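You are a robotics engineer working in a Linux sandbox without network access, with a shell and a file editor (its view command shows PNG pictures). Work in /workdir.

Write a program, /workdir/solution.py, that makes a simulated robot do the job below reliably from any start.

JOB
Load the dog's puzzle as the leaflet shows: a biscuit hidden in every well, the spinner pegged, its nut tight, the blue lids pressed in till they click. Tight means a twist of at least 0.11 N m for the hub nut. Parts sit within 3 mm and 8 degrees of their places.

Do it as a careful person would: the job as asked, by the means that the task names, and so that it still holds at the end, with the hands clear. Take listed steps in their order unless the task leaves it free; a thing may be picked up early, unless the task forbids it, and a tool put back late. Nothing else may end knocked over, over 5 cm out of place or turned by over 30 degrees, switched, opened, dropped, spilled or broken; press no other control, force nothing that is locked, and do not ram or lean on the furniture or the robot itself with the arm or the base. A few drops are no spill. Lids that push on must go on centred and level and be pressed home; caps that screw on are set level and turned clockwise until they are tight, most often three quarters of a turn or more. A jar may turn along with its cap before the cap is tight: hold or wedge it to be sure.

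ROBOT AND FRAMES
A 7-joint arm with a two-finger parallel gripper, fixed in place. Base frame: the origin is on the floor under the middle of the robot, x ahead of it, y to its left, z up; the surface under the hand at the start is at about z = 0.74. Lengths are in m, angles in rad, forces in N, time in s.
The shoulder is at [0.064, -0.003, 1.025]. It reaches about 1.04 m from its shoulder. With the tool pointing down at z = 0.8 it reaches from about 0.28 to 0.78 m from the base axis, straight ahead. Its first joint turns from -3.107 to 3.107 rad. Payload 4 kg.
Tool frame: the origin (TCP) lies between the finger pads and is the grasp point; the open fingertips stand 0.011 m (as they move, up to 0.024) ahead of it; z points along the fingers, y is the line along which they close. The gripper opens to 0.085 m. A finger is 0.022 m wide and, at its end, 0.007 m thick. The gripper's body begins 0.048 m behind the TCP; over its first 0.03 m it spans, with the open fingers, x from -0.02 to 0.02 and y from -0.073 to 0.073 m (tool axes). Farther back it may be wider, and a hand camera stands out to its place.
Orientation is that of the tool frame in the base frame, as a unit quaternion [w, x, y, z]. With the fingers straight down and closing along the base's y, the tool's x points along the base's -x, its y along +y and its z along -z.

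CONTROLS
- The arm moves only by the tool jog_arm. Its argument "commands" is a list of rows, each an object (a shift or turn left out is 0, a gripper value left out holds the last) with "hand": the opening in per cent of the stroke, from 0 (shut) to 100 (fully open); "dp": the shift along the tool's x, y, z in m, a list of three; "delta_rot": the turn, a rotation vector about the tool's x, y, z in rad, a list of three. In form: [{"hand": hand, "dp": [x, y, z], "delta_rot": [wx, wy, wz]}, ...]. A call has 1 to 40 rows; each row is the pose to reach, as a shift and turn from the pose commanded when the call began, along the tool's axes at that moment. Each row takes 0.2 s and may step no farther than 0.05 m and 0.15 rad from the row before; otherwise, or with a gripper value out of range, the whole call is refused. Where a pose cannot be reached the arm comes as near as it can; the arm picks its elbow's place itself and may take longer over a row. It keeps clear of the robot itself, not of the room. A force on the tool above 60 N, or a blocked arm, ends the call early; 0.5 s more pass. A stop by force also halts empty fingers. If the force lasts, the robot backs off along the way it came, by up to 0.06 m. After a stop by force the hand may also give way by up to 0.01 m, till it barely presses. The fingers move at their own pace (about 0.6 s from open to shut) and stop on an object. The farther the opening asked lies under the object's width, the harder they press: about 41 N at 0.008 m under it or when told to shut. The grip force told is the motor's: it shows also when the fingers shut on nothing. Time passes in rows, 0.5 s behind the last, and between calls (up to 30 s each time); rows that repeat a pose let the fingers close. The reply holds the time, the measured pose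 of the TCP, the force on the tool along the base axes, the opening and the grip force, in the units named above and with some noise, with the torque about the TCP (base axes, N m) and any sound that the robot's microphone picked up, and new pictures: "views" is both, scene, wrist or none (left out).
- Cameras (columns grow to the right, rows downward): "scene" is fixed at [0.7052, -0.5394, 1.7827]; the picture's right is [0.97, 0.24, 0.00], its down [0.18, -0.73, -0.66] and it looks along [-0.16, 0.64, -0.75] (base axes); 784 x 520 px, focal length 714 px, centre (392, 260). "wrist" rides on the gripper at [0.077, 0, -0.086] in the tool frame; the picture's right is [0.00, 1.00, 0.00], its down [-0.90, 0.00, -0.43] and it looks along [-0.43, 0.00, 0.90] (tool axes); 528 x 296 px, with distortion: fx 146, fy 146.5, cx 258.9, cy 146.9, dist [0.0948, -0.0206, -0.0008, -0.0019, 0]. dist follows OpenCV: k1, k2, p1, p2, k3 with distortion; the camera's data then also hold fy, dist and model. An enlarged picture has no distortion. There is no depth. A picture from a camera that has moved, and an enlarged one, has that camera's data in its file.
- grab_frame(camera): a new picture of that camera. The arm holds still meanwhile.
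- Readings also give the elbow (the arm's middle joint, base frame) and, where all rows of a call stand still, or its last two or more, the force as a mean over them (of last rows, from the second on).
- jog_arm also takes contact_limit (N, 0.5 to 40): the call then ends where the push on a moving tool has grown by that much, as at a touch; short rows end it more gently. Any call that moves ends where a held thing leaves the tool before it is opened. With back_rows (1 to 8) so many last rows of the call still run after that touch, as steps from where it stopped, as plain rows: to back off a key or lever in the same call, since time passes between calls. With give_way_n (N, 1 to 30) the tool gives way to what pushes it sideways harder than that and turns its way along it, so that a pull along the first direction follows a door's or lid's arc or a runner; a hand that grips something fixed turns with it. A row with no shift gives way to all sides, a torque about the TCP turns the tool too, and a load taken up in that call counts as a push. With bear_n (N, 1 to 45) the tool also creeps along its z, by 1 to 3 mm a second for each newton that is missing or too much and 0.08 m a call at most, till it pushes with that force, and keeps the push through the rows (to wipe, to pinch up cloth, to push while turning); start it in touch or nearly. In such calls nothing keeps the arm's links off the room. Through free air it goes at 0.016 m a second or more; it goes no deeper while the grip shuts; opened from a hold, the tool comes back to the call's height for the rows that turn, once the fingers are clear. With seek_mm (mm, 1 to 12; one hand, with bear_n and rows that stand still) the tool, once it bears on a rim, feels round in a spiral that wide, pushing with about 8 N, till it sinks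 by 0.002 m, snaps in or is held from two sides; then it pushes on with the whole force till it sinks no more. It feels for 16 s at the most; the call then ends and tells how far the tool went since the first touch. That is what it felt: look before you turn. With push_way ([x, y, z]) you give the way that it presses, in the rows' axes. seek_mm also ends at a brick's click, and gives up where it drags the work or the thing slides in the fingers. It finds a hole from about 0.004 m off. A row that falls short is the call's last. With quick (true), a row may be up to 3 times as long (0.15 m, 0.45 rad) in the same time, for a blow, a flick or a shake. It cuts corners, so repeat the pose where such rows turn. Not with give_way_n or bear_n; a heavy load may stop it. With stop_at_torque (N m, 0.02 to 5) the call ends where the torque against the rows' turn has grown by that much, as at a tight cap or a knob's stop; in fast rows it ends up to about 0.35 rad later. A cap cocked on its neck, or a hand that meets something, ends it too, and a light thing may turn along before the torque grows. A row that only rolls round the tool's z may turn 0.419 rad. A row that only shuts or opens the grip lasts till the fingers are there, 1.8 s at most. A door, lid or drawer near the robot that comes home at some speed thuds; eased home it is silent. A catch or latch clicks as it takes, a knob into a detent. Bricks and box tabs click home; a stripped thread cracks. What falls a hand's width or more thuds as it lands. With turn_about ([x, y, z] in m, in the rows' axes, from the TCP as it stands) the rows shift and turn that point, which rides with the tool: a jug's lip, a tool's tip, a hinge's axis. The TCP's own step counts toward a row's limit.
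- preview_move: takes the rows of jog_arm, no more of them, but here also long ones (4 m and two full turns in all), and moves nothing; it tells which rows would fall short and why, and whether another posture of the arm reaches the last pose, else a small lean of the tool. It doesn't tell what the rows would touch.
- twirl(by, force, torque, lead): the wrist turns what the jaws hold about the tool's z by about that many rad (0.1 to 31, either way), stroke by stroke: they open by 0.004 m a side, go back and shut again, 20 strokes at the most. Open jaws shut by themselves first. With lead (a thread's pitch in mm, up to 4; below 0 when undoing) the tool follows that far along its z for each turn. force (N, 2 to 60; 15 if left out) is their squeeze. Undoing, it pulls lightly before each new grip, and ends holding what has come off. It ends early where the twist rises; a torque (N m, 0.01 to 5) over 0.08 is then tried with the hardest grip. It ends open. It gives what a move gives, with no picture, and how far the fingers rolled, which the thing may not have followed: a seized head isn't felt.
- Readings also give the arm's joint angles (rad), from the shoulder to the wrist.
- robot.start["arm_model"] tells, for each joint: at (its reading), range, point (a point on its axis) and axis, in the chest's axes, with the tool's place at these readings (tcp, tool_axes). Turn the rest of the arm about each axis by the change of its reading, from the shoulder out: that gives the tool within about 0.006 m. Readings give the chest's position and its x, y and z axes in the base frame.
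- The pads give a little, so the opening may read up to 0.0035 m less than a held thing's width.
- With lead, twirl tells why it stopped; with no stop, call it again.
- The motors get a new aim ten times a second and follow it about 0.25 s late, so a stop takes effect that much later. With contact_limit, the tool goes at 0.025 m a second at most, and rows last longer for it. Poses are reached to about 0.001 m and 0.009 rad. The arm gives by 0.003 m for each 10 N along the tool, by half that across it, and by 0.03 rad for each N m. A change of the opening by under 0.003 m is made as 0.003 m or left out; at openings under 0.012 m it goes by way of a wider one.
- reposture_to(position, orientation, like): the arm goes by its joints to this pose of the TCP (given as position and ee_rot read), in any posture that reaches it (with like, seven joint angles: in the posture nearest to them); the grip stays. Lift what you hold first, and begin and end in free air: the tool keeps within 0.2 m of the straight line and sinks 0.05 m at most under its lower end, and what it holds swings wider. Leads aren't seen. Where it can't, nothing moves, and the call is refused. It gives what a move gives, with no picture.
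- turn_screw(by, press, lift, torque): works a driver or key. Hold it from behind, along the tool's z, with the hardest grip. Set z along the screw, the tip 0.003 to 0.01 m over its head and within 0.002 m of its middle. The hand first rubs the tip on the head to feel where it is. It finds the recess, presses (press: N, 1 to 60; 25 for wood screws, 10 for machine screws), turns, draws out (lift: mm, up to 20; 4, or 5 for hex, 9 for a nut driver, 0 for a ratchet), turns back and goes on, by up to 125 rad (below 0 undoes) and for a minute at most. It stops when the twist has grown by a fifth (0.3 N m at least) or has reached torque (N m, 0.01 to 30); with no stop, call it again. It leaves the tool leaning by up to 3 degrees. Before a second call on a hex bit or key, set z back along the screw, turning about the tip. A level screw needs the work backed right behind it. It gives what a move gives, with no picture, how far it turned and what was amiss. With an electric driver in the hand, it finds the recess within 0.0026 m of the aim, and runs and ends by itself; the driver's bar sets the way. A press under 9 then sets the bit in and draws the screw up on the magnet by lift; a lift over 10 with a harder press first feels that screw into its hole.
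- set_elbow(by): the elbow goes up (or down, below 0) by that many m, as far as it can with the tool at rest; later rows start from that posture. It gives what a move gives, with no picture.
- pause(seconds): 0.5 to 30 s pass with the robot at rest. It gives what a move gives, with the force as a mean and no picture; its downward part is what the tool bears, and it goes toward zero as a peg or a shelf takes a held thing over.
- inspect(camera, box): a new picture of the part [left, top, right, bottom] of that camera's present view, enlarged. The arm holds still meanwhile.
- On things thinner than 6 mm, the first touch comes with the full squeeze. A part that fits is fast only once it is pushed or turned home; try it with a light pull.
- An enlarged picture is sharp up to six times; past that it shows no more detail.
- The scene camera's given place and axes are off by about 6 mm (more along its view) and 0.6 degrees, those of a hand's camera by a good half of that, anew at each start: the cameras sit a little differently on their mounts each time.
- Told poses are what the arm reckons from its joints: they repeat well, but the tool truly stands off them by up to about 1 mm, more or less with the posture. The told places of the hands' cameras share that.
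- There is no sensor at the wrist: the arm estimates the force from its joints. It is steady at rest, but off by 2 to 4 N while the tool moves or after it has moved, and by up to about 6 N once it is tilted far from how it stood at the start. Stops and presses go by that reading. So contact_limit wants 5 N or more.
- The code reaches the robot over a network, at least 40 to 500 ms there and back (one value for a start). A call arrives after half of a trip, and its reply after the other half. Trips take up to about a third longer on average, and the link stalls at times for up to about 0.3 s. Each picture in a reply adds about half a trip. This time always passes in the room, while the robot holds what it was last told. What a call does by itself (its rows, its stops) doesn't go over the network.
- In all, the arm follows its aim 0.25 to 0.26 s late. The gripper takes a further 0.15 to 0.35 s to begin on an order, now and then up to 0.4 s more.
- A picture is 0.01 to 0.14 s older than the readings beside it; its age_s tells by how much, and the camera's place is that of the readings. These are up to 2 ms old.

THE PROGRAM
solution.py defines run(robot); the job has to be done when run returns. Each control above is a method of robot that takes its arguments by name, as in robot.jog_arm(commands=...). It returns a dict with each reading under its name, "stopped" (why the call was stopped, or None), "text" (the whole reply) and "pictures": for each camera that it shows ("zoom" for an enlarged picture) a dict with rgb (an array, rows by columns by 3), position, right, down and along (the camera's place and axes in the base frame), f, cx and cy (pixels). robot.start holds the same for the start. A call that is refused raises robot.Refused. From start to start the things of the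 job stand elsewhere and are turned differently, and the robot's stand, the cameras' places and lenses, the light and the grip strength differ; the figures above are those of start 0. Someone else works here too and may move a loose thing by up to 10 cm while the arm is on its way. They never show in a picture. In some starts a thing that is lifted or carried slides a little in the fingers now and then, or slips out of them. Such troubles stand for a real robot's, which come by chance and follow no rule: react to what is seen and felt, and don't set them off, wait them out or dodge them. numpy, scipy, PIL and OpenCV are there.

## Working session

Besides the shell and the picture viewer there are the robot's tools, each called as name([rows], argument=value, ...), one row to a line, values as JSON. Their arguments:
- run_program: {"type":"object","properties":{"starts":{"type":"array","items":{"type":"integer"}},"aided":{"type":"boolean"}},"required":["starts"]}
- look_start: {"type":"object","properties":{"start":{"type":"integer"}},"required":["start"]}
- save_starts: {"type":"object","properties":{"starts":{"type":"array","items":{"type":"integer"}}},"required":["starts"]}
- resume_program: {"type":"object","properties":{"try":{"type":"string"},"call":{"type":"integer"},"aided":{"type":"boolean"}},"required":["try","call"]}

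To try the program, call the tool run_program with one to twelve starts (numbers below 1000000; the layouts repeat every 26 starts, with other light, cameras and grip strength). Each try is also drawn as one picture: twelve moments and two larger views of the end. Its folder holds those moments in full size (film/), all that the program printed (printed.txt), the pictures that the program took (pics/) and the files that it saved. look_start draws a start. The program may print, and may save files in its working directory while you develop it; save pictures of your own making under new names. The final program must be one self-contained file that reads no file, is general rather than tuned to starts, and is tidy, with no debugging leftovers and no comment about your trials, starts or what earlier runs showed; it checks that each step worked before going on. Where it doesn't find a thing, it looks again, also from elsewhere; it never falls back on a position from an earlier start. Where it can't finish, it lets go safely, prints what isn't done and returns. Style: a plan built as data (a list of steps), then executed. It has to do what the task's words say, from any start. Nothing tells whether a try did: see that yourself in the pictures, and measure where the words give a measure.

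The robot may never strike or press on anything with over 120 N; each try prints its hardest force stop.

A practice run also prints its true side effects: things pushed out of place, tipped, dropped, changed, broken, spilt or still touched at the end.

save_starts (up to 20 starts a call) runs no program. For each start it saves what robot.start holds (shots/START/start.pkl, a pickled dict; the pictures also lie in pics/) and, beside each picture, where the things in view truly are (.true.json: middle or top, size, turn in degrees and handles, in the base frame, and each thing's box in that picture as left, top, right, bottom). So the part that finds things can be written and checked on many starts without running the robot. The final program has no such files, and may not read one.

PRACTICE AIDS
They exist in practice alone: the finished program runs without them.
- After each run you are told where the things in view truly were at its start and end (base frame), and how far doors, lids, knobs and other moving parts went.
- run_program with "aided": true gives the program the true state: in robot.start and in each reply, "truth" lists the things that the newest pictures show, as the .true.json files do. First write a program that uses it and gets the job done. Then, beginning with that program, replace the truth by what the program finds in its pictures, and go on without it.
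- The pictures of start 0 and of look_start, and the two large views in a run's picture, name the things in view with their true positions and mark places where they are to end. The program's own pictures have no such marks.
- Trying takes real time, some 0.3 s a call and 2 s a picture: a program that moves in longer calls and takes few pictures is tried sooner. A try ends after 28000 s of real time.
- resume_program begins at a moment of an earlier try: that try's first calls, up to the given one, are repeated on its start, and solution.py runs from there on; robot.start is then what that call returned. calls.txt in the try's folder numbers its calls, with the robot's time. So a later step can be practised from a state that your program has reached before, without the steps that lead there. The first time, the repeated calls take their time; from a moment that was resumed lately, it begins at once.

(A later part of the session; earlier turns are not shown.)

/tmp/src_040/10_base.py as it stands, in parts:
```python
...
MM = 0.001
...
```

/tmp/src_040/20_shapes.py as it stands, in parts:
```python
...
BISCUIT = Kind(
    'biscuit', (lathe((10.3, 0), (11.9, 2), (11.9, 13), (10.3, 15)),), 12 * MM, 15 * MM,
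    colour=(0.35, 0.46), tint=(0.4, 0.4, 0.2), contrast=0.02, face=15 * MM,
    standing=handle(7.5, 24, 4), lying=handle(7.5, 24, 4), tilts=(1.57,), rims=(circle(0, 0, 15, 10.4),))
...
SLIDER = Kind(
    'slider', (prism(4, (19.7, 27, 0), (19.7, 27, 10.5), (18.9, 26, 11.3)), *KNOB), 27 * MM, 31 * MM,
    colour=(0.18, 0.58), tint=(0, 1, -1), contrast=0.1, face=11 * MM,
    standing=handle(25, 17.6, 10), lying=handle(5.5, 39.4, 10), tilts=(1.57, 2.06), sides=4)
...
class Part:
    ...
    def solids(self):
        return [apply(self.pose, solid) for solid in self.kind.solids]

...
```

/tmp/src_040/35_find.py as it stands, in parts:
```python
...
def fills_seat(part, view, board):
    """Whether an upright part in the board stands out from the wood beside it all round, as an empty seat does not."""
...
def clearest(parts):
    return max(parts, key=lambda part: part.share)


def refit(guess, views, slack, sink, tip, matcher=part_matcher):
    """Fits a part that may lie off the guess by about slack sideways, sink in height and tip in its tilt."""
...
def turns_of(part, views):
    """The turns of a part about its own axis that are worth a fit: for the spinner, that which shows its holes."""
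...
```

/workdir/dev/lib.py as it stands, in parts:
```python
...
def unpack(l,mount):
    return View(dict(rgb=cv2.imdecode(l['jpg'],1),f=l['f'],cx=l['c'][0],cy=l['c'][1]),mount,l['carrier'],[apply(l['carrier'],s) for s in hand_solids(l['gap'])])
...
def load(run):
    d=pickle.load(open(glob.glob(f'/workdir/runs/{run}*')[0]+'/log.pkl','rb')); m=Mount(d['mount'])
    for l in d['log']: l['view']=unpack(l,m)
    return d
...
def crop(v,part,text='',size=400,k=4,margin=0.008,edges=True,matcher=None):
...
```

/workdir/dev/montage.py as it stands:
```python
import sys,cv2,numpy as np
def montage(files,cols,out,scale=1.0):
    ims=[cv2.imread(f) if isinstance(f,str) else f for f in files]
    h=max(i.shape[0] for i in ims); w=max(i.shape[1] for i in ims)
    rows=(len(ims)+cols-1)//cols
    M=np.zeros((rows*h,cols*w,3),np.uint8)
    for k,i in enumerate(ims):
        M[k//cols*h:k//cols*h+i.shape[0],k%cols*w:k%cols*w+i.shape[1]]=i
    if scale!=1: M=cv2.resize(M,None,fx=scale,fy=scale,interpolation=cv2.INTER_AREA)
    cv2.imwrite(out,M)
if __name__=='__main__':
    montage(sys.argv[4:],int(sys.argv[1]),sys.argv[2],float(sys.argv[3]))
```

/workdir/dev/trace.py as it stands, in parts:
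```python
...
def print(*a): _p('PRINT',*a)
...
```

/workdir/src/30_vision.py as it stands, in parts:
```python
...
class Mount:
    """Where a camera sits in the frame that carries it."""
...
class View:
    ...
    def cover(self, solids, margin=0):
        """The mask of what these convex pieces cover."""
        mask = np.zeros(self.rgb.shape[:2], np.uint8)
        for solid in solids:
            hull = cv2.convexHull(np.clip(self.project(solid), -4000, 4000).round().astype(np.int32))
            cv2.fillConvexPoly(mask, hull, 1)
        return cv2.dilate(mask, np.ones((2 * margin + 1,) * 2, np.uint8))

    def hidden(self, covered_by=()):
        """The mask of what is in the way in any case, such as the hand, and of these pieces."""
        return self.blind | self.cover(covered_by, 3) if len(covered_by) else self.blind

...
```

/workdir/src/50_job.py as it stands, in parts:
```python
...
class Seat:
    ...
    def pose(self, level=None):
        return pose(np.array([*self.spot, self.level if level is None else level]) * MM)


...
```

```bash
cd /workdir/dev; cat > /tmp/v.py <<'EOF'
exec(open('/workdir/dev/lib.py').read())
import re
ims=[]
for r,i in (('040_start112',131),('040_start112',133),('040_start112',157)):
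    d=pickle.load(open(f'/workdir/runs/{r}/log.pkl','rb')); m=Mount(d['mount']); l=d['log'][i]; v=unpack(l,m); b=l['board']
    mt=partial(part_matcher,floor=b[2,3]-0.0005)
    fs=[refit(t,[v],s*MM,2*MM,0.02,mt) for s in (1.5,4) for t in turns_of(Part(SLIDER,b@pose(np.array([25.5,40,-8])*MM)),[v])]
    f=clearest(fs); print(i,[round(x.share,2) for x in fs],fills_seat(f,v,b))
    ims.append(crop(v,f,f'{i} {f.share:.2f}',matcher=mt))
for r in (104,108,109,110,129):
    t=open(f'/workdir/runs/040_start{r}/trace.txt').read(); d=pickle.load(open(f'/workdir/runs/040_start{r}/log.pkl','rb')); m=Mount(d['mount'])
    for i,tag,p in re.findall(r'#(\d+) (\w+)\n *rejected <biscuit \[([^\]]*)\]',t):
        v=unpack(d['log'][int(i)],m); P=Part(BISCUIT,pose(np.array(p.split(),float)*MM))
        logs=v.log[v.cover(P.solids())>v.hidden()]
        print(r,i,tag,np.median(-np.diff(logs),axis=0) if len(logs) else None)
        ims.append(crop(v,P,f'{r} {i} {tag}',margin=0.015))
montage(ims,4,'/workdir/tmp/m.png',0.9)
EOF
python /tmp/v.py
```

```text
131 [np.float64(0.52), np.float64(0.12), np.float64(0.0), np.float64(0.29), np.float64(0.54), np.float64(0.5), np.float64(0.0), np.float64(0.51)] True
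133 [np.float64(0.51), np.float64(0.13), np.float64(0.0), np.float64(0.15), np.float64(0.5), np.float64(0.53), np.float64(0.0), np.float64(0.46)] True
157 [np.float64(0.56), np.float64(0.33), np.float64(0.0), np.float64(0.36), np.float64(0.55), np.float64(0.57), np.float64(0.0), np.float64(0.53)] True
104 89 pick [0.2467 0.2652]
108 99 examine [0.4156 0.441 ]
109 65 pick [0.0531 0.0606]
110 100 pick [0.0478 0.0368]
129 25 pick [0.3394 0.3454]
129 107 examine None
```

View /workdir/tmp/m.png

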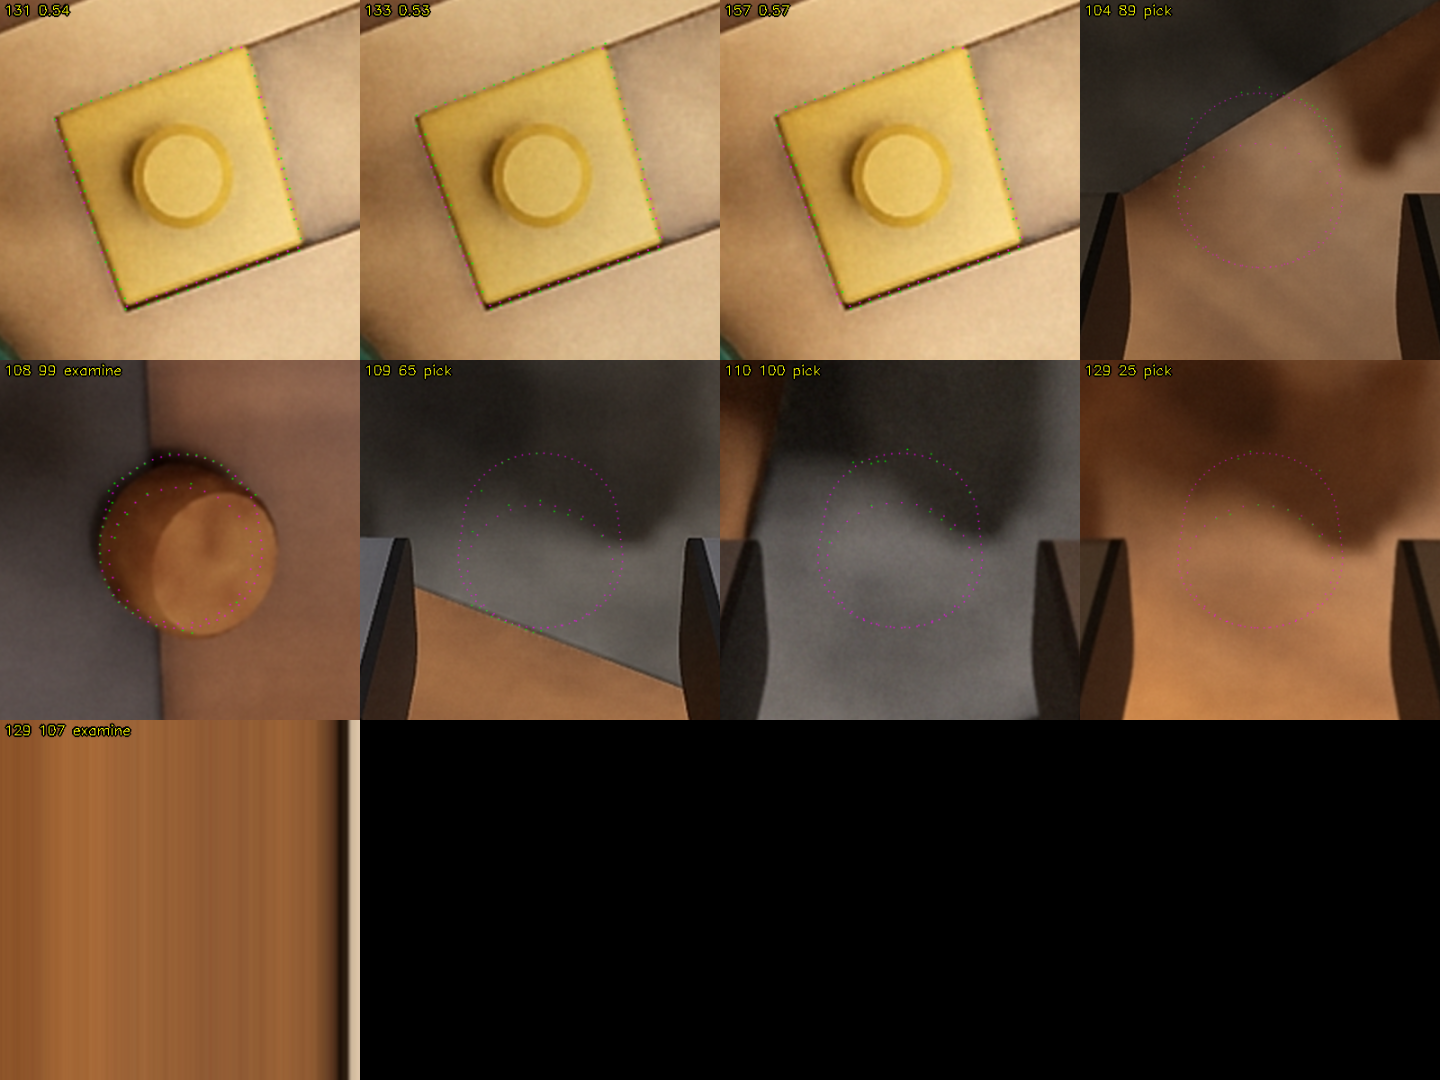

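```bash
cd /workdir; n=$(grep -n '#107 examine' runs/040_start129/trace.txt | head -1 | cut -d: -f1); sed -n "$((n-4)),$((n+100))p" runs/040_start129/trace.txt | grep -v -E 'shares|fit_board|slide |measure_held' | cut -c1-160; grep -m1 slabs runs/040_start129/trace.txt; n=$(grep -n '#99 examine' runs/040_start108/trace.txt | head -1 | cut -d: -f1); sed -n "$((n-3)),$((n+22))p" runs/040_start108/trace.txt | cut -c1-160
```

```text
place biscuit@(65, -40) t=846 call=375
  choose -> <biscuit [338.3 865.3 739.9] [-0.  0. -0.] 0.71>
  pick <biscuit [338.3 865.3 739.9] [-0.  0. -0.] 0.71> [483.3 427.1 774.8] [  0.   0. -48.] t=846 call=375
    #106 examine
    #107 examine
    rejected <biscuit [339.5 865.6 730. ] [ 0. -0.  0.] 0.27> colour False 
PRINT put a biscuit into lid well 2: the biscuit is not where it was seen
recover t=863 call=383
place biscuit@(65, -40) t=863 call=383
    search_near <biscuit [338.3 865.3 739.9] [-0.  0. -0.] 0.71> t=863 call=383
      #108 search_near
      #109 search_near
  choose -> <biscuit [331.2 784.7 740.2] [-0.  0. -0.] 0.53>
  pick <biscuit [331.2 784.7 740.2] [-0.  0. -0.] 0.53> [483.3 427.1 774.8] [  0.   0. -48.] t=876 call=390
    #110 examine
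    #111 examine
    adopt <biscuit [328.8 781.8 743.3] [-7.5 12.7  3.6] 0.62> 
    #112 pick
    adopt <biscuit [329.  781.7 743.4] [-7.5 11.5  4.8] 0.60> 
    lower True off [-0.  -0.1  0.1] [ 0.2 -0.1 -0.1] part 
    #113 pick
  held [-11.3  -0.2  28.8] [-11.6 -38.4  37.9] gap 0.024 lean 0.45
  set_in biscuit@(65, -40) t=909 call=406
    lower True off [-0.1 -0.   0.1] [-0.  -0.1 -0. ] part [ 64.9 -40.1  -1.2] [ -0.1   0.1 -10. ]
  set_in -> True
    #116 see_seated
  see_seated -> <biscuit [ 63.4 -39.2 -23.9] [-0.1 -0.1 -0. ] 1.00> 
place biscuit@(112, -40) t=927 call=416
    survey [1] t=927 call=416
PRINT put a biscuit into lid well 3: no biscuit is to be seen
recover t=954 call=435
place biscuit@(112, -40) t=954 call=435
    survey [1] t=954 call=435
          <biscuit [337.9 864.1 741.2] [-0.  0.  0.] 0.68> 
          <biscuit [338.9 202.8 752. ] [-40.1  82.9  40.4] 0.60> 
  choose -> <biscuit [337.9 864.1 741.2] [-0.  0.  0.] 0.68>
  pick <biscuit [337.9 864.1 741.2] [-0.  0.  0.] 0.68> [514.9 392.3 774.8] [  0.    0.  -48.1] t=982 call=453
    #141 examine
    adopt <biscuit [338.6 865.7 740.2] [ 2.7  0.4 -3.8] 0.78> 
    #142 pick
    adopt <biscuit [338.7 865.3 740.5] [ 2.7  0.4 -3.8] 0.65> 
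    lower True off [ 0.2  0.1 -0.2] [-0.3  0.  -0.2] part 
    #143 pick
  held [-11.9  -0.4  28.9] [-24.3 -42.5  61. ] gap 0.024 lean 0.85
  set_in biscuit@(112, -40) t=1010 call=466
    lower True off [ 0.1 -0.1 -0.2] [-0.1 -0.1  0.1] part [111.9 -39.9  -0.8] [ -0.1   0.1 -60.1]
  set_in -> True
    #146 see_seated
  see_seated -> <biscuit [111.4 -39.9 -23.8] [-0.  -0.1 -0. ] 1.00> 
press_in blue lid@(18, -40) t=1029 call=476
  choose -> <blue lid [328.8 433.3 740.2] [-0.  0.  0.] 0.84>
  pick <blue lid [328.8 433.3 740.2] [-0.  0.  0.] 0.84> [451.8 462.1 771.3] [  0.   0. -48.] t=1029 call=476
    #147 examine
    adopt <blue lid [329.3 432.9 740.2] [ 0. -0. -0.] 0.82> 
    #148 pick
    adopt <blue lid [329.3 432.8 740. ] [-0.  0.  0.] 0.84> 
    lower True off [-0.2 -0.1 -0.1] [-0.3 -0.   0.2] part 
    #149 pick
  held [-0.3  0.2 39.5] [ 0.1 -0.1 59.9] gap 0.0176 lean 0.0
  set_in blue lid@(18, -40) t=1053 call=487
      peck [0. 0.] [ 18.2 -40.   -3.4] [-0.1 -0.1 40. ] F [-0.2  0.6  2.2]
    feel_in -> True
  set_in -> True
  ! 498 jog_arm {'bear_n': 15} F [-2.3, -3.6, 10.3] gap 0.0176   
  ! 499 jog_arm {'bear_n': 25} F [-3.8, -4.6, 20.2] gap 0.0176   
  ! 500 jog_arm {'bear_n': 35} F [-6.0, -7.0, 27.7] gap 0.0176   heard: snap
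press_in blue lid@(65, -40) t=1075 call=503
  choose -> <blue lid [224.2 492.7 740.4] [ 0. -0. -0.] 0.98>
  pick <blue lid [224.2 492.7 740.4] [ 0. -0. -0.] 0.98> [483.4 427.5 771.3] [  0.   0. -48.] t=1075 call=503
    #152 examine
    adopt <blue lid [224.5 492.1 740.2] [ 0. -0.  0.] 0.94> 
    #153 pick
    adopt <blue lid [224.4 492.1 740. ] [-0. -0. -0.] 0.96> 
    lower True off [ 0.1 -0.5 -0.2] [ 0.2  0.1 -0. ] part 
    #154 pick
  held [-0.5  0.5 39.7] [-0.3 -0.  70. ] gap 0.0173 lean 0.0
  set_in blue lid@(65, -40) t=1094 call=514
      peck [0. 0.] [ 65.5 -39.5  -1.5] [ 0.1 -0.2 60. ] F [-1.8 -0.9  5.2]
      peck [-0.37  0.34] [ 64.3 -39.2  -0.8] [ 0.2 -0.2 60. ] F [ 0.3 -0.5  5.3]
      peck [ 0.06 -0.7 ] [ 64.9 -40.6  -3.3] [ 0.  -0.1 60. ] F [0.4 0.  1.1]
    feel_in -> True
  set_in -> True
  ! 537 jog_arm {'bear_n': 15} F [-1.1, -1.8, 9.8] gap 0.0173   
  ! 538 jog_arm {'bear_n': 25} F [-3.9, -5.2, 19.4] gap 0.0173   
  ! 539 jog_arm {'bear_n': 35} F [-6.3, -6.3, 27.0] gap 0.0173   heard: snap
    slabs [('[512.5 702.5 740.1] [  -0.   -0. -137.]', 0.23, 61), ('[166.1 784.5 740.1] [  0.   0. -45.]', 0.47, 90)] jars [[0.847 0.187 0.036 0.857]
  choose -> <biscuit [419.4 393.6 741.3] [0. 0. 0.] 0.48>
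  pick <biscuit [419.4 393.6 741.3] [0. 0. 0.] 0.48> [639.8 190.6 774.7] [  0.    0.  -45.8] t=770 call=340
    #98 examine
    #99 examine
    rejected <biscuit [417.9 394.7 739.6] [ 0.  0. -0.] 0.31> colour True 
PRINT put a biscuit into lid well 3: the biscuit is not where it was seen
recover t=782 call=347
place biscuit@(112, -40) t=782 call=347
    survey [1] t=782 call=347
          <biscuit [416.1 396.7 744.4] [20.9 19.8 -0.2] 0.82> 
  choose -> <biscuit [416.1 396.7 744.4] [20.9 19.8 -0.2] 0.82>
  pick <biscuit [416.1 396.7 744.4] [20.9 19.8 -0.2] 0.82> [639.8 190.6 774.7] [  0.    0.  -45.8] t=813 call=366
    #112 examine
    #113 examine
    adopt <biscuit [416.1 396.7 745.9] [20.8 22.3 -3.5] 0.90> 
    #114 pick
    adopt <biscuit [416.  396.6 745.9] [20.9 22.1 -3.1] 0.93> 
    lower True off [0.2 0.5 0.5] [-0.1 -0.2  0.1] part 
    #115 pick
  held [-5.7  0.1 28.9] [  5.4   1.7 137.3] gap 0.0231 lean 0.45
  set_in biscuit@(112, -40) t=855 call=382
      #116 measure_held
      slide [ 0.4 -0.4 -0.5] [-0.1 -0.1 -0. ] 0.96
    measure_held -> True [-5.9  0.1 29.1] [  5.3   1.7 137.3] 0.93 
      #117 shares [0.874]
    fit_board [ 0.6 -0.  -0. ] [ 0.  0. -0.]
```

```bash
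cd /workdir && ls && wc -l src/* && cat src/10_base* src/20_shapes*
```

```text
dev
pics
runs
shots
solution.py
src
start0
tab.py
tab2.py
tmp
   87 src/10_base.py
  184 src/20_shapes.py
  306 src/30_vision.py
  186 src/35_find.py
   93 src/36_room.py
  138 src/40_arm.py
  283 src/45_plan.py
  656 src/50_job.py
   70 src/60_run.py
 2003 total
"""Loads the dog's puzzle as its leaflet shows.

The job is the list of steps that make_plan() builds. Every part is found in pictures, measured from close by with a
fit of its outline, gripped, measured again in the fingers, set into its seat by touch and checked there.
Lengths are in m and angles in rad; a pose is a 4 x 4 matrix.
"""
from contextlib import suppress
from dataclasses import dataclass
from functools import partial
from itertools import combinations

import cv2
import numpy as np
from numpy.linalg import inv, norm
from scipy import ndimage
from scipy.sparse.csgraph import dijkstra
from scipy.spatial.transform import Rotation

MM = 0.001
UP = np.array([0.0, 0.0, 1.0])


class Trouble(Exception):
    """A step did not work out."""


# ---------------------------------------------------------------------------------------------------------- poses

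def pose(place=(0, 0, 0), turn=(0, 0, 0)):
    result = np.eye(4)
    result[:3, :3] = cv2.Rodrigues(np.array(turn, float))[0]
    result[:3, 3] = place
    return result


def spin(angle):
    return pose(turn=(0, 0, angle))


def pitch(angle):
    return pose(turn=(0, angle, 0))


def shifted(frame, by):
    return pose(by) @ frame


def apply(frame, points):
    return np.asarray(points) @ frame[:3, :3].T + frame[:3, 3]


def turn_of(frame):
    return Rotation.from_matrix(frame[:3, :3]).as_rotvec()


def yaw_of(frame):
    return np.arctan2(frame[1, 0] - frame[0, 1], frame[0, 0] + frame[1, 1])


def tilt_of(frame):
    return np.arccos(np.clip(frame[2, 2], -1, 1))


def level_at(frame, z):
    """A level pose at height z with the place and the turn that frame has from above."""
    return pose([*frame[:2, 3], z], (0, 0, yaw_of(frame)))


def apart(a, b):
    """The distance of two poses as seen from above."""
    return norm(a[:2, 3] - b[:2, 3])


def heading(angle):
    return np.array([np.cos(angle), np.sin(angle), 0.0])


def tool_pose(place, yaw, lean=0.0):
    """Fingers down with the camera's side towards yaw, then leant about the line along which they close."""
    return pose(place, (0, 0, yaw)) @ pose(turn=(np.pi, 0, 0)) @ pitch(lean)


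def hand_yaw(tool):
    """The direction of the camera's side."""
    return np.arctan2(tool[0, 1], -tool[1, 1])


# --------------------------------------------------------------------------------------------------------- shapes

def lathe(*profile):
    """The corners of a convex turned piece, from (radius, height) pairs in mm."""
    angles = np.arange(48) * np.pi / 24
    return np.vstack([np.c_[r * np.cos(angles), r * np.sin(angles), np.full(48, z)] for r, z in profile]) * MM


def prism(sides, *profile):
    """The corners of a prism with blunt edges, from (flat's distance, corner's distance, height) in mm."""
    corners = []
    for flat, corner, z in profile:
        half = min(np.arccos(flat / corner), np.pi / sides)
        corners += [corner * heading(2 * np.pi * k / sides + side * half) + z * UP
                    for k in range(sides) for side in (-1, 1)]
    return np.array(corners) * MM


def block(x, y, z):
    return np.array([[a, b, c] for a in x for b in y for c in z])


def circle(x, y, z, radius):
    """Points on a rim given in mm, each with the direction away from its middle."""
    outward = np.array([heading(a) for a in np.linspace(0, 2 * np.pi, int(16 + 1.5 * radius), endpoint=False)])
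    return np.c_[(np.array([x, y, z]) + radius * outward) * MM, outward]


def rectangle(x, y, half_x, half_y, way):
    """Points on a rectangle given in mm, each with the direction out of it (way 1) or into it (way -1)."""
    rows = []
    for side in (-1, 1):
        rows += [[(x + t) * MM, (y + side * half_y) * MM, 0, 0, side * way, 0] for t in np.arange(3 - half_x, half_x - 2, 5)]
        rows += [[(x + side * half_x) * MM, (y + t) * MM, 0, side * way, 0, 0] for t in np.arange(3 - half_y, half_y - 2, 5)]
    return np.array(rows)


@dataclass(frozen=True)
class Handle:
    """Where the fingers take a part."""
    waist: float            # the height along its axis
    width: float            # its width there
    reach: float            # how far below that point the fingertips go


def handle(*millimetres):
    return Handle(*np.array(millimetres) * MM)


@dataclass(frozen=True, eq=False)
class Kind:
    """A kind of part. Its frame lies in the middle of its underside, z up."""
    name: str
    solids: tuple           # convex pieces
    radius: float
    height: float
    colour: tuple           # log of red over green, and of green over blue
    tint: tuple             # weights of log red, green and blue whose sum is higher on the part than round it
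    contrast: float         # by how much at least
    face: float             # the height of what shows most of it from above
    standing: Handle
    lying: Handle           # for a part that has tipped over
    tilts: tuple            # at which it can lie on a flat top, other than upright
    sides: int = 0          # how many turns of it look alike; 0 for a round part
    rims: tuple = ()        # rims that show in its top
    most_lean: float = 1.7  # of the fingers against its axis, when it is set in


KNOB = (lathe((7.6, 11), (7.6, 17)), lathe((7.6, 17), (8.8, 24), (8.8, 29), (7, 31)))
BISCUIT = Kind(
    'biscuit', (lathe((10.3, 0), (11.9, 2), (11.9, 13), (10.3, 15)),), 12 * MM, 15 * MM,
    colour=(0.35, 0.46), tint=(0.4, 0.4, 0.2), contrast=0.02, face=15 * MM,
    standing=handle(7.5, 24, 4), lying=handle(7.5, 24, 4), tilts=(1.57,), rims=(circle(0, 0, 15, 10.4),))
SPINNER = Kind(
    'spinner', (lathe((55, 0), (55.8, 0.8), (55.8, 9.2), (55, 10)), lathe((15, 10), (15, 25))), 56 * MM, 25 * MM,
    colour=(-0.48, 0.1), tint=(-1, 1, 0), contrast=0.15, face=10 * MM,
    standing=handle(18, 30, 5.5), lying=handle(18, 30, 5.5), tilts=(), sides=1,
    rims=(circle(0, -38, 9.7, 7.3), circle(0, 35, 9.7, 13.1), circle(0, 0, 25, 5.4)))
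PEG = Kind(
    'peg', (lathe((6, 0), (6.8, 1), (6.8, 26.5)), lathe((10.4, 26.3), (10.4, 42.3), (9.7, 43))), 10.5 * MM, 43 * MM,
    colour=(0.64, 0.18), tint=(1, -1, 0), contrast=0.1, face=38 * MM,
    standing=handle(34, 21, 5), lying=handle(34, 21, 10), tilts=(1.5, np.pi))
NUT = Kind(
    'nut', (lathe((7.3, 0), (7.3, 5.3)), prism(6, (13.6, 14.8, 5.3), (13.6, 14.8, 15.5), (12.3, 13.3, 16.9))),
    15 * MM, 17 * MM, colour=(0.15, 0.125), tint=(-1.5, 0, 0.7), contrast=0.1, face=15 * MM,
    standing=handle(10.5, 29.5, 5.5), lying=handle(10.5, 29.5, 10), tilts=(0.68, 1.57, 2.7, np.pi), sides=6, most_lean=0.06)
SLIDER = Kind(
    'slider', (prism(4, (19.7, 27, 0), (19.7, 27, 10.5), (18.9, 26, 11.3)), *KNOB), 27 * MM, 31 * MM,
    colour=(0.18, 0.58), tint=(0, 1, -1), contrast=0.1, face=11 * MM,
    standing=handle(25, 17.6, 10), lying=handle(5.5, 39.4, 10), tilts=(1.57, 2.06), sides=4)
LID = Kind(
    'blue lid', (lathe((18.75, 0), (18.75, 10.6), (18, 11.4)), *KNOB), 19 * MM, 31 * MM,
    colour=(-0.15, -0.23), tint=(-0.4, -0.6, 1), contrast=0.12, face=11 * MM,
    standing=handle(25, 17.6, 10), lying=handle(5.5, 37.5, 10), tilts=(1.57, 2.06), most_lean=0.4)
KINDS = (SPINNER, SLIDER, LID, PEG, NUT, BISCUIT)

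# The board's frame lies in the middle of its top, x along it towards the lids' end. Its layout is in mm.
BOARD_HALF = np.array([140, 78]) * MM
BOARD_THICKNESS = 33.7 * MM
BOARD_TOP = 0.74 + BOARD_THICKNESS      # about
STUD = (-72, 0)
PEG_HOLE = (-72, -38)
SPINNER_WELLS = ((-107, 0), (-37, 0))
TRACK_WELLS = ((25.5, 40), (104.5, 40))
LID_WELLS = ((18, -40), (65, -40), (112, -40))
STUD_SOLID = lathe((5, 0), (5, 25), (3, 35)) + np.array([*STUD, 0]) * MM
BOARD_EDGES = np.vstack(
    [rectangle(0, 0, 140.1, 78.1, -1), rectangle(65, 40, 59.9, 20.4, 1), circle(*PEG_HOLE, 0, 7.3)]
    + [circle(*well, 0, 14.3) for well in SPINNER_WELLS]
    + [circle(*well, -8, 14.3) for well in TRACK_WELLS + LID_WELLS]
    + [circle(*well, 0, 19.4) for well in LID_WELLS])


def board_solid(board):
    return apply(board, block((-BOARD_HALF[0], BOARD_HALF[0]), (-BOARD_HALF[1], BOARD_HALF[1]), (-BOARD_THICKNESS, 0)))


@dataclass(eq=False)
class Part:
    kind: Kind
    pose: np.ndarray
    share: float = 1.0      # of its edges that were found where they belong
    handle: Handle = None

    def __post_init__(self):
        self.handle = self.handle or (self.kind.lying if tilt_of(self.pose) > 1.3 else self.kind.standing)

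    def solids(self):
        return [apply(self.pose, solid) for solid in self.kind.solids]

    def middle(self):
        return apply(self.pose, UP * self.kind.height / 2)

    def bottom(self):
        return np.vstack(self.solids())[:, 2].min()

    def moved(self, by):
        return Part(self.kind, by @ self.pose, self.share, self.handle)

    def upright(self):
        return tilt_of(self.pose) < 0.13

    def is_at(self, other):
        way, kind = self.middle() - other.middle(), self.kind
        return kind is other.kind and norm(way[:2]) < 1.2 * kind.radius and abs(way[2]) < 0.85 * kind.height

    def surroundings(self, margin=12 * MM):
        half = np.array([-1, 1]) * (self.kind.radius + margin)
        return self.middle() + block(half, half, np.array([-0.5, 0.5]) * self.kind.height)


def fingertip(gap):
    """How far the fingertips stand ahead of the TCP at this opening."""
    return np.sqrt(0.0572 ** 2 - (gap / 2 - 0.0049) ** 2) - 0.0327


def hand_solids(gap):
    """The pieces of the hand that its own camera sees, in the tool's frame."""
    tip, inner = fingertip(gap), gap / 2
    pieces = [block((-0.022, 0.03), (-0.04, 0.04), (-0.06, -0.048))]
    for side in (-1, 1):
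        pad = block((-0.0115, 0.0115), side * np.array([inner, inner + 0.008]), (tip - 0.04, tip))
        link = block((-0.014, 0.014), side * np.array([inner + 0.005, inner + 0.016]), (tip - 0.045, tip - 0.013))
        knuckle = np.vstack([block((-0.02, 0.02), side * np.array([inner, inner + 0.03]), [tip - 0.04]),
                             block((-0.02, 0.02), side * np.array([0.008, 0.075]), [-0.06])])
        pieces += [pad, link, knuckle]
    return pieces


def hand_balls(gap):
    """Balls (x, y, z, radius) that cover the hand and the wrist, in the tool's frame."""
    tip, inner = fingertip(gap), gap / 2
    balls = [(0, 0, -0.068, 0.03), (0.085, 0, -0.1, 0.027), (0.055, 0, -0.115, 0.022), (-0.047, 0, -0.108, 0.025),
             (0, 0, -0.3095, 0.065)]
    balls += [(0, 0, -z, 0.048) for z in np.arange(0.115, 0.3, 0.03)]
    for side in (-1, 1):
        for x in (-0.007, 0, 0.007):
            balls += [(x, side * (inner + 0.0035), tip - back, 0.004) for back in (0.004, 0.011)]
            balls += [(x, side * (inner + 0.008), tip - back, 0.008) for back in (0.021, 0.032)]
        balls += [(0, side * (inner + 0.016), tip - 0.046, 0.018), (0, side * (0.036 + inner / 2), -0.045, 0.019),
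                  (0, side * 0.054, -0.068, 0.021), (0.06, side * 0.028, -0.15, 0.025)]
    return np.array(balls)
```

```bash
cd /workdir && cat src/30_vision*
```

```text
# ----------------------------------------------------------------------------------------- pictures and edge fits

DRIFT = 0.4 * MM        # how far the arm's errors may shift a thing from one picture to another


class Mount:
    """Where a camera sits in the frame that carries it."""

    def __init__(self, frame):
        self.frame = frame


def told_camera(picture):
    frame = pose(picture['position'])
    frame[:3, :3] = Rotation.from_matrix(np.c_[picture['right'], picture['down'], picture['along']]).as_matrix()
    return frame


class View:
    """A picture without distortion. The hand's camera is carried by the tool, the scene camera by the base."""

    def __init__(self, picture, mount, carrier=np.eye(4), hidden_by=()):
        self.rgb = np.asarray(picture['rgb'])
        self.focal = float(picture['f'])
        self.centre = np.array([picture['cx'], picture['cy']], float)
        self.mount, self.carrier = mount, carrier
        smooth = cv2.GaussianBlur(self.rgb.astype(np.float32), (0, 0), 0.8)
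        self.planes, self.log = cv2.split(smooth), np.log(smooth + 25)
        self.blind = self.cover(hidden_by, 3)

    def camera(self):
        return self.carrier @ self.mount.frame

    def project(self, points):
        seen = apply(inv(self.camera()), points)
        return self.centre + self.focal * seen[..., :2] / np.maximum(seen[..., 2:], 0.005)

    def scale(self, point):
        """Pixels for a metre at this point."""
        return self.focal / max(apply(inv(self.camera()), point)[2], 0.02)

    def on_level(self, pixel, z):
        """The point at height z that this pixel shows."""
        camera = self.camera()
        ray = camera[:3, :3] @ np.r_[(np.asarray(pixel) - self.centre) / self.focal, 1]
        return camera[:3, 3] + ray * (z - camera[2, 3]) / ray[2]

    def cover(self, solids, margin=0):
        """The mask of what these convex pieces cover."""
        mask = np.zeros(self.rgb.shape[:2], np.uint8)
        for solid in solids:
            hull = cv2.convexHull(np.clip(self.project(solid), -4000, 4000).round().astype(np.int32))
            cv2.fillConvexPoly(mask, hull, 1)
        return cv2.dilate(mask, np.ones((2 * margin + 1,) * 2, np.uint8))

    def hidden(self, covered_by=()):
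        """The mask of what is in the way in any case, such as the hand, and of these pieces."""
        return self.blind | self.cover(covered_by, 3) if len(covered_by) else self.blind

    def channel(self, tint):
        return self.log @ np.array(tint, np.float32)

    def likeness(self, kind):
        """An image that is higher on such a part than round it. The nut's tint alone would favour the spinner."""
        return self.channel(kind.tint) - (3 * self.channel(SPINNER.tint).clip(0) if kind is NUT else 0)


def sample(image, pixels, outside=np.nan):
    return ndimage.map_coordinates(image, [pixels[..., 1], pixels[..., 0]], order=1, cval=outside, output=float)


def rim_samples(view, frame, rims):
    """Rim points (in frame), their pixels, and the picture's direction across the rim."""
    points, outward = rims[:, :3], rims[:, 3:]
    pixels = view.project(apply(frame, points))
    along = view.project(apply(frame, points + 1e-4 * np.cross(UP, outward))) - pixels
    across = np.c_[along[:, 1], -along[:, 0]] / (norm(along, axis=1)[:, None] + 1e-12)
    away = view.project(apply(frame, points + 1e-4 * outward)) - pixels
    return points, pixels, across * np.sign((across * away).sum(1))[:, None]


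def outline_samples(view, frame, solids):
    """The like for the outline of convex pieces, with the directions pointing into them."""
    corners = [view.project(apply(frame, solid)).astype(np.float32) for solid in solids]
    hulls = [cv2.convexHull(c, returnPoints=False).ravel() for c in corners]
    found = []
    for solid, corner, first in zip(solids, corners, hulls):
        second = np.roll(first, -1)
        step = corner[second] - corner[first]
        length = norm(step, axis=1) + 1e-6
        run = np.r_[0, np.cumsum(length)]
        at = np.linspace(0, run[-1], int(np.clip(run[-1] / 4, 40, 160)), endpoint=False)
        edge = np.searchsorted(run, at, 'right') - 1
        share = ((at - run[edge]) / length[edge])[:, None]
        points = solid[first[edge]] * (1 - share) + solid[second[edge]] * share
        pixels = view.project(apply(frame, points))
        free = np.ones(len(at), bool)
        for other, hull in zip(corners, hulls):
            if other is not corner:
                free &= [cv2.pointPolygonTest(other[hull], (float(u), float(v)), True) < -1 for u, v in pixels]
        found.append((points[free], pixels[free], (np.c_[-step[edge, 1], step[edge, 0]] / length[edge, None])[free]))
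    return [np.concatenate(column) for column in zip(*found)]


@dataclass
class Edges:
    """Model points matched to the edges of one picture."""
    view: View
    points: np.ndarray
    across: np.ndarray
    found_at: np.ndarray
    visible: int

    def misses(self, frame):
        return (self.view.project(apply(frame, self.points)) * self.across).sum(1) - self.found_at

    def share(self, frame):
        return (abs(self.misses(frame)) < max(1.0, 0.35 * MM * self.view.scale(frame[:3, 3]))).sum() / max(self.visible, 30)


def sharpen(view, pixels, across):
    """How far across from these pixels the colour changes fastest: that is where an edge lies, on any ground."""
    offsets = np.arange(-5, 6) / 2
    line = pixels[:, None] + offsets[None, :, None] * across[:, None]
    beside = across[:, None, ::-1] * (1, -1)
    colours = [sample(plane, line - beside, 0) + sample(plane, line + beside, 0) for plane in view.planes]
    change = norm(np.gradient(colours, axis=2), axis=0)
    best = (change * np.exp(-(offsets / 3) ** 2)).argmax(axis=1).clip(1, len(offsets) - 2)
    before, peak, after = (change[np.arange(len(best)), best + k] for k in (-1, 0, 1))
    return offsets[best] + 0.25 * np.clip((before - after) / (before - 2 * peak + after - 1e-9), -1, 1)


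def match_edges(view, image, samples, hidden, reach, least, signed=True):
    """Looks across each sample, reach pixels either way, for the steepest rise of the image."""
    points, pixels, across = samples
    offsets = np.arange(-2 * np.ceil(reach), 2 * np.ceil(reach) + 1) / 2
    line = pixels[:, None] + offsets[None, :, None] * across[:, None]
    visible = sample(hidden, pixels, 1) == 0
    left, right = (sample(image, line + side * across[:, None, ::-1] * (1, -1)) for side in (-1, 1))
    slope = np.gradient(left + right, axis=1)
    slope = np.nan_to_num(slope if signed else abs(slope)) * (sample(hidden, line, 1) == 0)
    peaks = slope > least + 0.75 * abs(left - right)
    peaks[:, 1:-1] &= (slope[:, 1:-1] >= slope[:, :-2]) & (slope[:, 1:-1] > slope[:, 2:])
    peaks[:, [0, -1]] = False
    offset = offsets[np.argmax(peaks * slope * (1 - 0.5 * (offsets / offsets[-1]) ** 2), axis=1)]
    offset = offset + sharpen(view, pixels + offset[:, None] * across, across)
    good = visible & peaks.any(axis=1)
    return Edges(view, points[good], across[good], ((pixels * across).sum(1) + offset)[good], int(visible.sum()))


def board_matcher(view, covered_by=()):
    """A function that matches the board's rims in this picture, for a pose and a reach in m."""
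    image = view.channel((0, 0.7, 0.3))

    def match(frame, reach):
        hidden = view.hidden([*covered_by, apply(frame, STUD_SOLID)])
        return match_edges(view, image, rim_samples(view, frame, BOARD_EDGES), hidden,
                           max(2.5, reach * view.scale(frame[:3, 3])), 0.015)
    return match


def part_matcher(view, kind, floor=0.0):
    """The like for a part's outline above a floor and for the near side of its rims.

    A biscuit may be lighter or darker than the table.
    """
    image = view.likeness(kind)

    def match(frame, reach):
        outline = outline_samples(view, frame, kind.solids)
        samples = [[column[apply(frame, outline[0])[:, 2] > floor] for column in outline]]
        eye = apply(inv(frame), view.camera()[:3, 3])
        for rim in kind.rims if eye[2] > kind.height else ():
            found = rim_samples(view, frame, rim[rim[:, 3:] @ eye > 0])
            over = view.cover([apply(frame, solid) for solid in kind.solids if solid[:, 2].max() > rim[0, 2] + 1 * MM], 2)
            samples.append([column[sample(over, found[1], 1) == 0] for column in found])
        return match_edges(view, image, [np.concatenate(column) for column in zip(*samples)], view.hidden(),
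                           max(2.5, reach * view.scale(frame[:3, 3])), 0.01, signed=kind is not BISCUIT)
    return match


def top_matcher(view, kind):
    """The like for the top of a biscuit in a well, which is lighter than the gap round it."""
    image = -view.channel(kind.tint)

    def match(frame, reach):
        return match_edges(view, image, rim_samples(view, frame, kind.rims[0]), view.hidden(),
                           max(2.5, reach * view.scale(frame[:3, 3])), 0.015)
    return match


def solve(misses, start, spreads, tolerance):
    """Robust Gauss-Newton steps; spreads tell how far each unknown may be expected to lie from zero."""
    x = start.copy()
    slopes = np.stack([misses(x + step) for step in 1e-6 * np.eye(len(x))], axis=1)
    slopes = (slopes - misses(x)[:, None]) / 1e-6
    for _ in range(4):
        miss = misses(x)
        weights = 0.5 / (1 + (miss / tolerance) ** 2)
        x -= np.linalg.solve(slopes.T @ (weights[:, None] * slopes) + np.diag(spreads ** -2.0),
                             slopes.T @ (weights * miss) + x / spreads ** 2)
    return x


def fit_edges(matchers, placing, spreads, reaches):
    """Fits unknowns to edges; placing(unknowns) gives the thing's pose as each picture shows it.

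    Returns the unknowns and, for each picture, the share of the visible edges that lie on the model.
    """
    x = np.zeros(len(spreads))
    for reach in reaches:
        frames = placing(x)
        edges = [match(frame, reach) for match, frame in zip(matchers, frames)]
        x = solve(lambda trial: np.concatenate([e.misses(frame) for e, frame in zip(edges, placing(trial))]),
                  x, spreads, max(0.6, 0.25 * reach * edges[0].view.scale(frames[0][:3, 3])))
    return x, np.array([e.share(frame) for e, frame in zip(edges, placing(x))])


def fit_pose(matchers, guess, spreads, reaches, axes=None):
    """The pose as the last picture shows it, and the shares. The spreads are of a shift and a turn along axes (a pose)."""
    axes = guess if axes is None else axes
    rest = inv(axes) @ guess

    def placing(x):
        frame = axes @ pose(x[:3], x[3:6]) @ rest
        return [shifted(frame, drift) for drift in x[6:].reshape(-1, 3)] + [frame]

    x, shares = fit_edges(matchers, placing, np.r_[spreads, np.full(3 * len(matchers) - 3, DRIFT)], reaches)
    return placing(x)[-1], shares


def fit_mount(views, board):
    """Fits the board's pose along with the camera's place on the hand, which is updated. Returns it and the shares."""
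    cameras = [view.camera() for view in views]

    def placing(x):
        return [camera @ inv(camera @ pose(x[6:9], x[9:12])) @ shifted(board @ pose(x[:3], x[3:6]), drift)
                for camera, drift in zip(cameras, x[12:].reshape(-1, 3))]

    spreads = np.r_[0.02, 0.02, 0.001, 0.003, 0.003, 0.1, [0.005] * 3, [0.01] * 3, [DRIFT] * 3 * len(views)]
    x, shares = fit_edges([board_matcher(view) for view in views], placing, spreads, np.array([10, 7, 5, 3, 2, 1, 1]) * MM)
    views[0].mount.frame = views[0].mount.frame @ pose(x[6:9], x[9:12])
    return board @ pose(x[:3], x[3:6]), shares


class Grid:
    """A square piece of a level plane, as seen from above: rows run along y, columns along x."""

    def __init__(self, middle, half, cell):
        self.corner, self.cell = np.asarray(middle[:2]) - half, cell
        self.size = int(round(2 * half / cell)) + 1
        self.xy = self.corner + cell * np.stack(np.meshgrid(*[np.arange(self.size)] * 2), axis=-1)

    def cells(self, points):
        return (np.asarray(points)[..., :2] - self.corner) / self.cell

    def warp(self, view, image, z, outside=0):
        """The image of a view as it would lie on the plane at height z."""
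        camera = inv(view.camera())
        onto = np.c_[camera[:3, 0] * self.cell, camera[:3, 1] * self.cell, apply(camera, np.r_[self.corner, z])]
        lens = np.array([[view.focal, 0, view.centre[0]], [0, view.focal, view.centre[1]], [0, 0, 1]])
        top = cv2.warpPerspective(image, lens @ onto, (self.size,) * 2, flags=cv2.INTER_LINEAR | cv2.WARP_INVERSE_MAP,
                                  borderMode=cv2.BORDER_REPLICATE if outside is None else cv2.BORDER_CONSTANT,
                                  borderValue=outside or 0)
        if outside is not None:
            steps = np.arange(self.size)
            top[onto[2, 0] * steps + onto[2, 1] * steps[:, None] + onto[2, 2] <= 0] = outside
        return top

    def seen(self, view, z, covered_by=()):
        free = 1 - view.hidden(covered_by)
        return self.warp(view, free.astype(np.float32), z) > 0.99


def board_pattern(cell, yaw):
    """The board from above, light with dark wells on a darker ground."""
    half = int(0.17 / cell)
    grid = Grid((0, 0), half * cell, cell)
    xy = grid.xy @ spin(yaw)[:2, :2]
    beyond = (abs(xy) - BOARD_HALF).max(axis=-1)
    pattern = np.where(beyond < 0, 1.0, 0.0)
    for spot, radius in [(w, 14) for w in SPINNER_WELLS + TRACK_WELLS] + [(w, 17) for w in LID_WELLS] + [(PEG_HOLE, 7)]:
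        pattern[norm(xy - np.array(spot) * MM, axis=-1) < radius * MM] = 0
    region = beyond < 0.012
    pattern = (pattern - ndimage.gaussian_filter(pattern, 0.012 / cell)) * region
    pattern[region] -= pattern[region].mean()
    return pattern.astype(np.float32)


def search_board(view, z, middle, half, covered_by=()):
    """The pose at which the board fits this picture best, and the share of its edges that do."""
    grid = Grid(middle, half, 4 * MM)
    top = grid.warp(view, view.channel((0, 0.7, 0.3)), z, None)
    detail = np.tanh((top - cv2.GaussianBlur(top, (0, 0), 3)) / 0.12) * grid.seen(view, z, covered_by)
    guesses = []
    for yaw in np.arange(0, 2 * np.pi, np.pi / 45):
        score = cv2.filter2D(detail.astype(np.float32), -1, board_pattern(grid.cell, yaw), borderType=cv2.BORDER_CONSTANT)
        _, best, _, (column, row) = cv2.minMaxLoc(score)
        guesses.append((best, pose([*grid.xy[row, column], z], (0, 0, yaw))))
    guesses.sort(key=lambda guess: -guess[0])
    fits = [fit_pose([board_matcher(view, covered_by)], guess, (0.02, 0.02, 0.01, 0.01, 0.01, 0.1),
                     np.array([8, 5, 3, 2, 1]) * MM) for _, guess in guesses[:5]]
    frame, shares = max(fits, key=lambda fit: fit[1][0])
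    return frame, shares[0]
```

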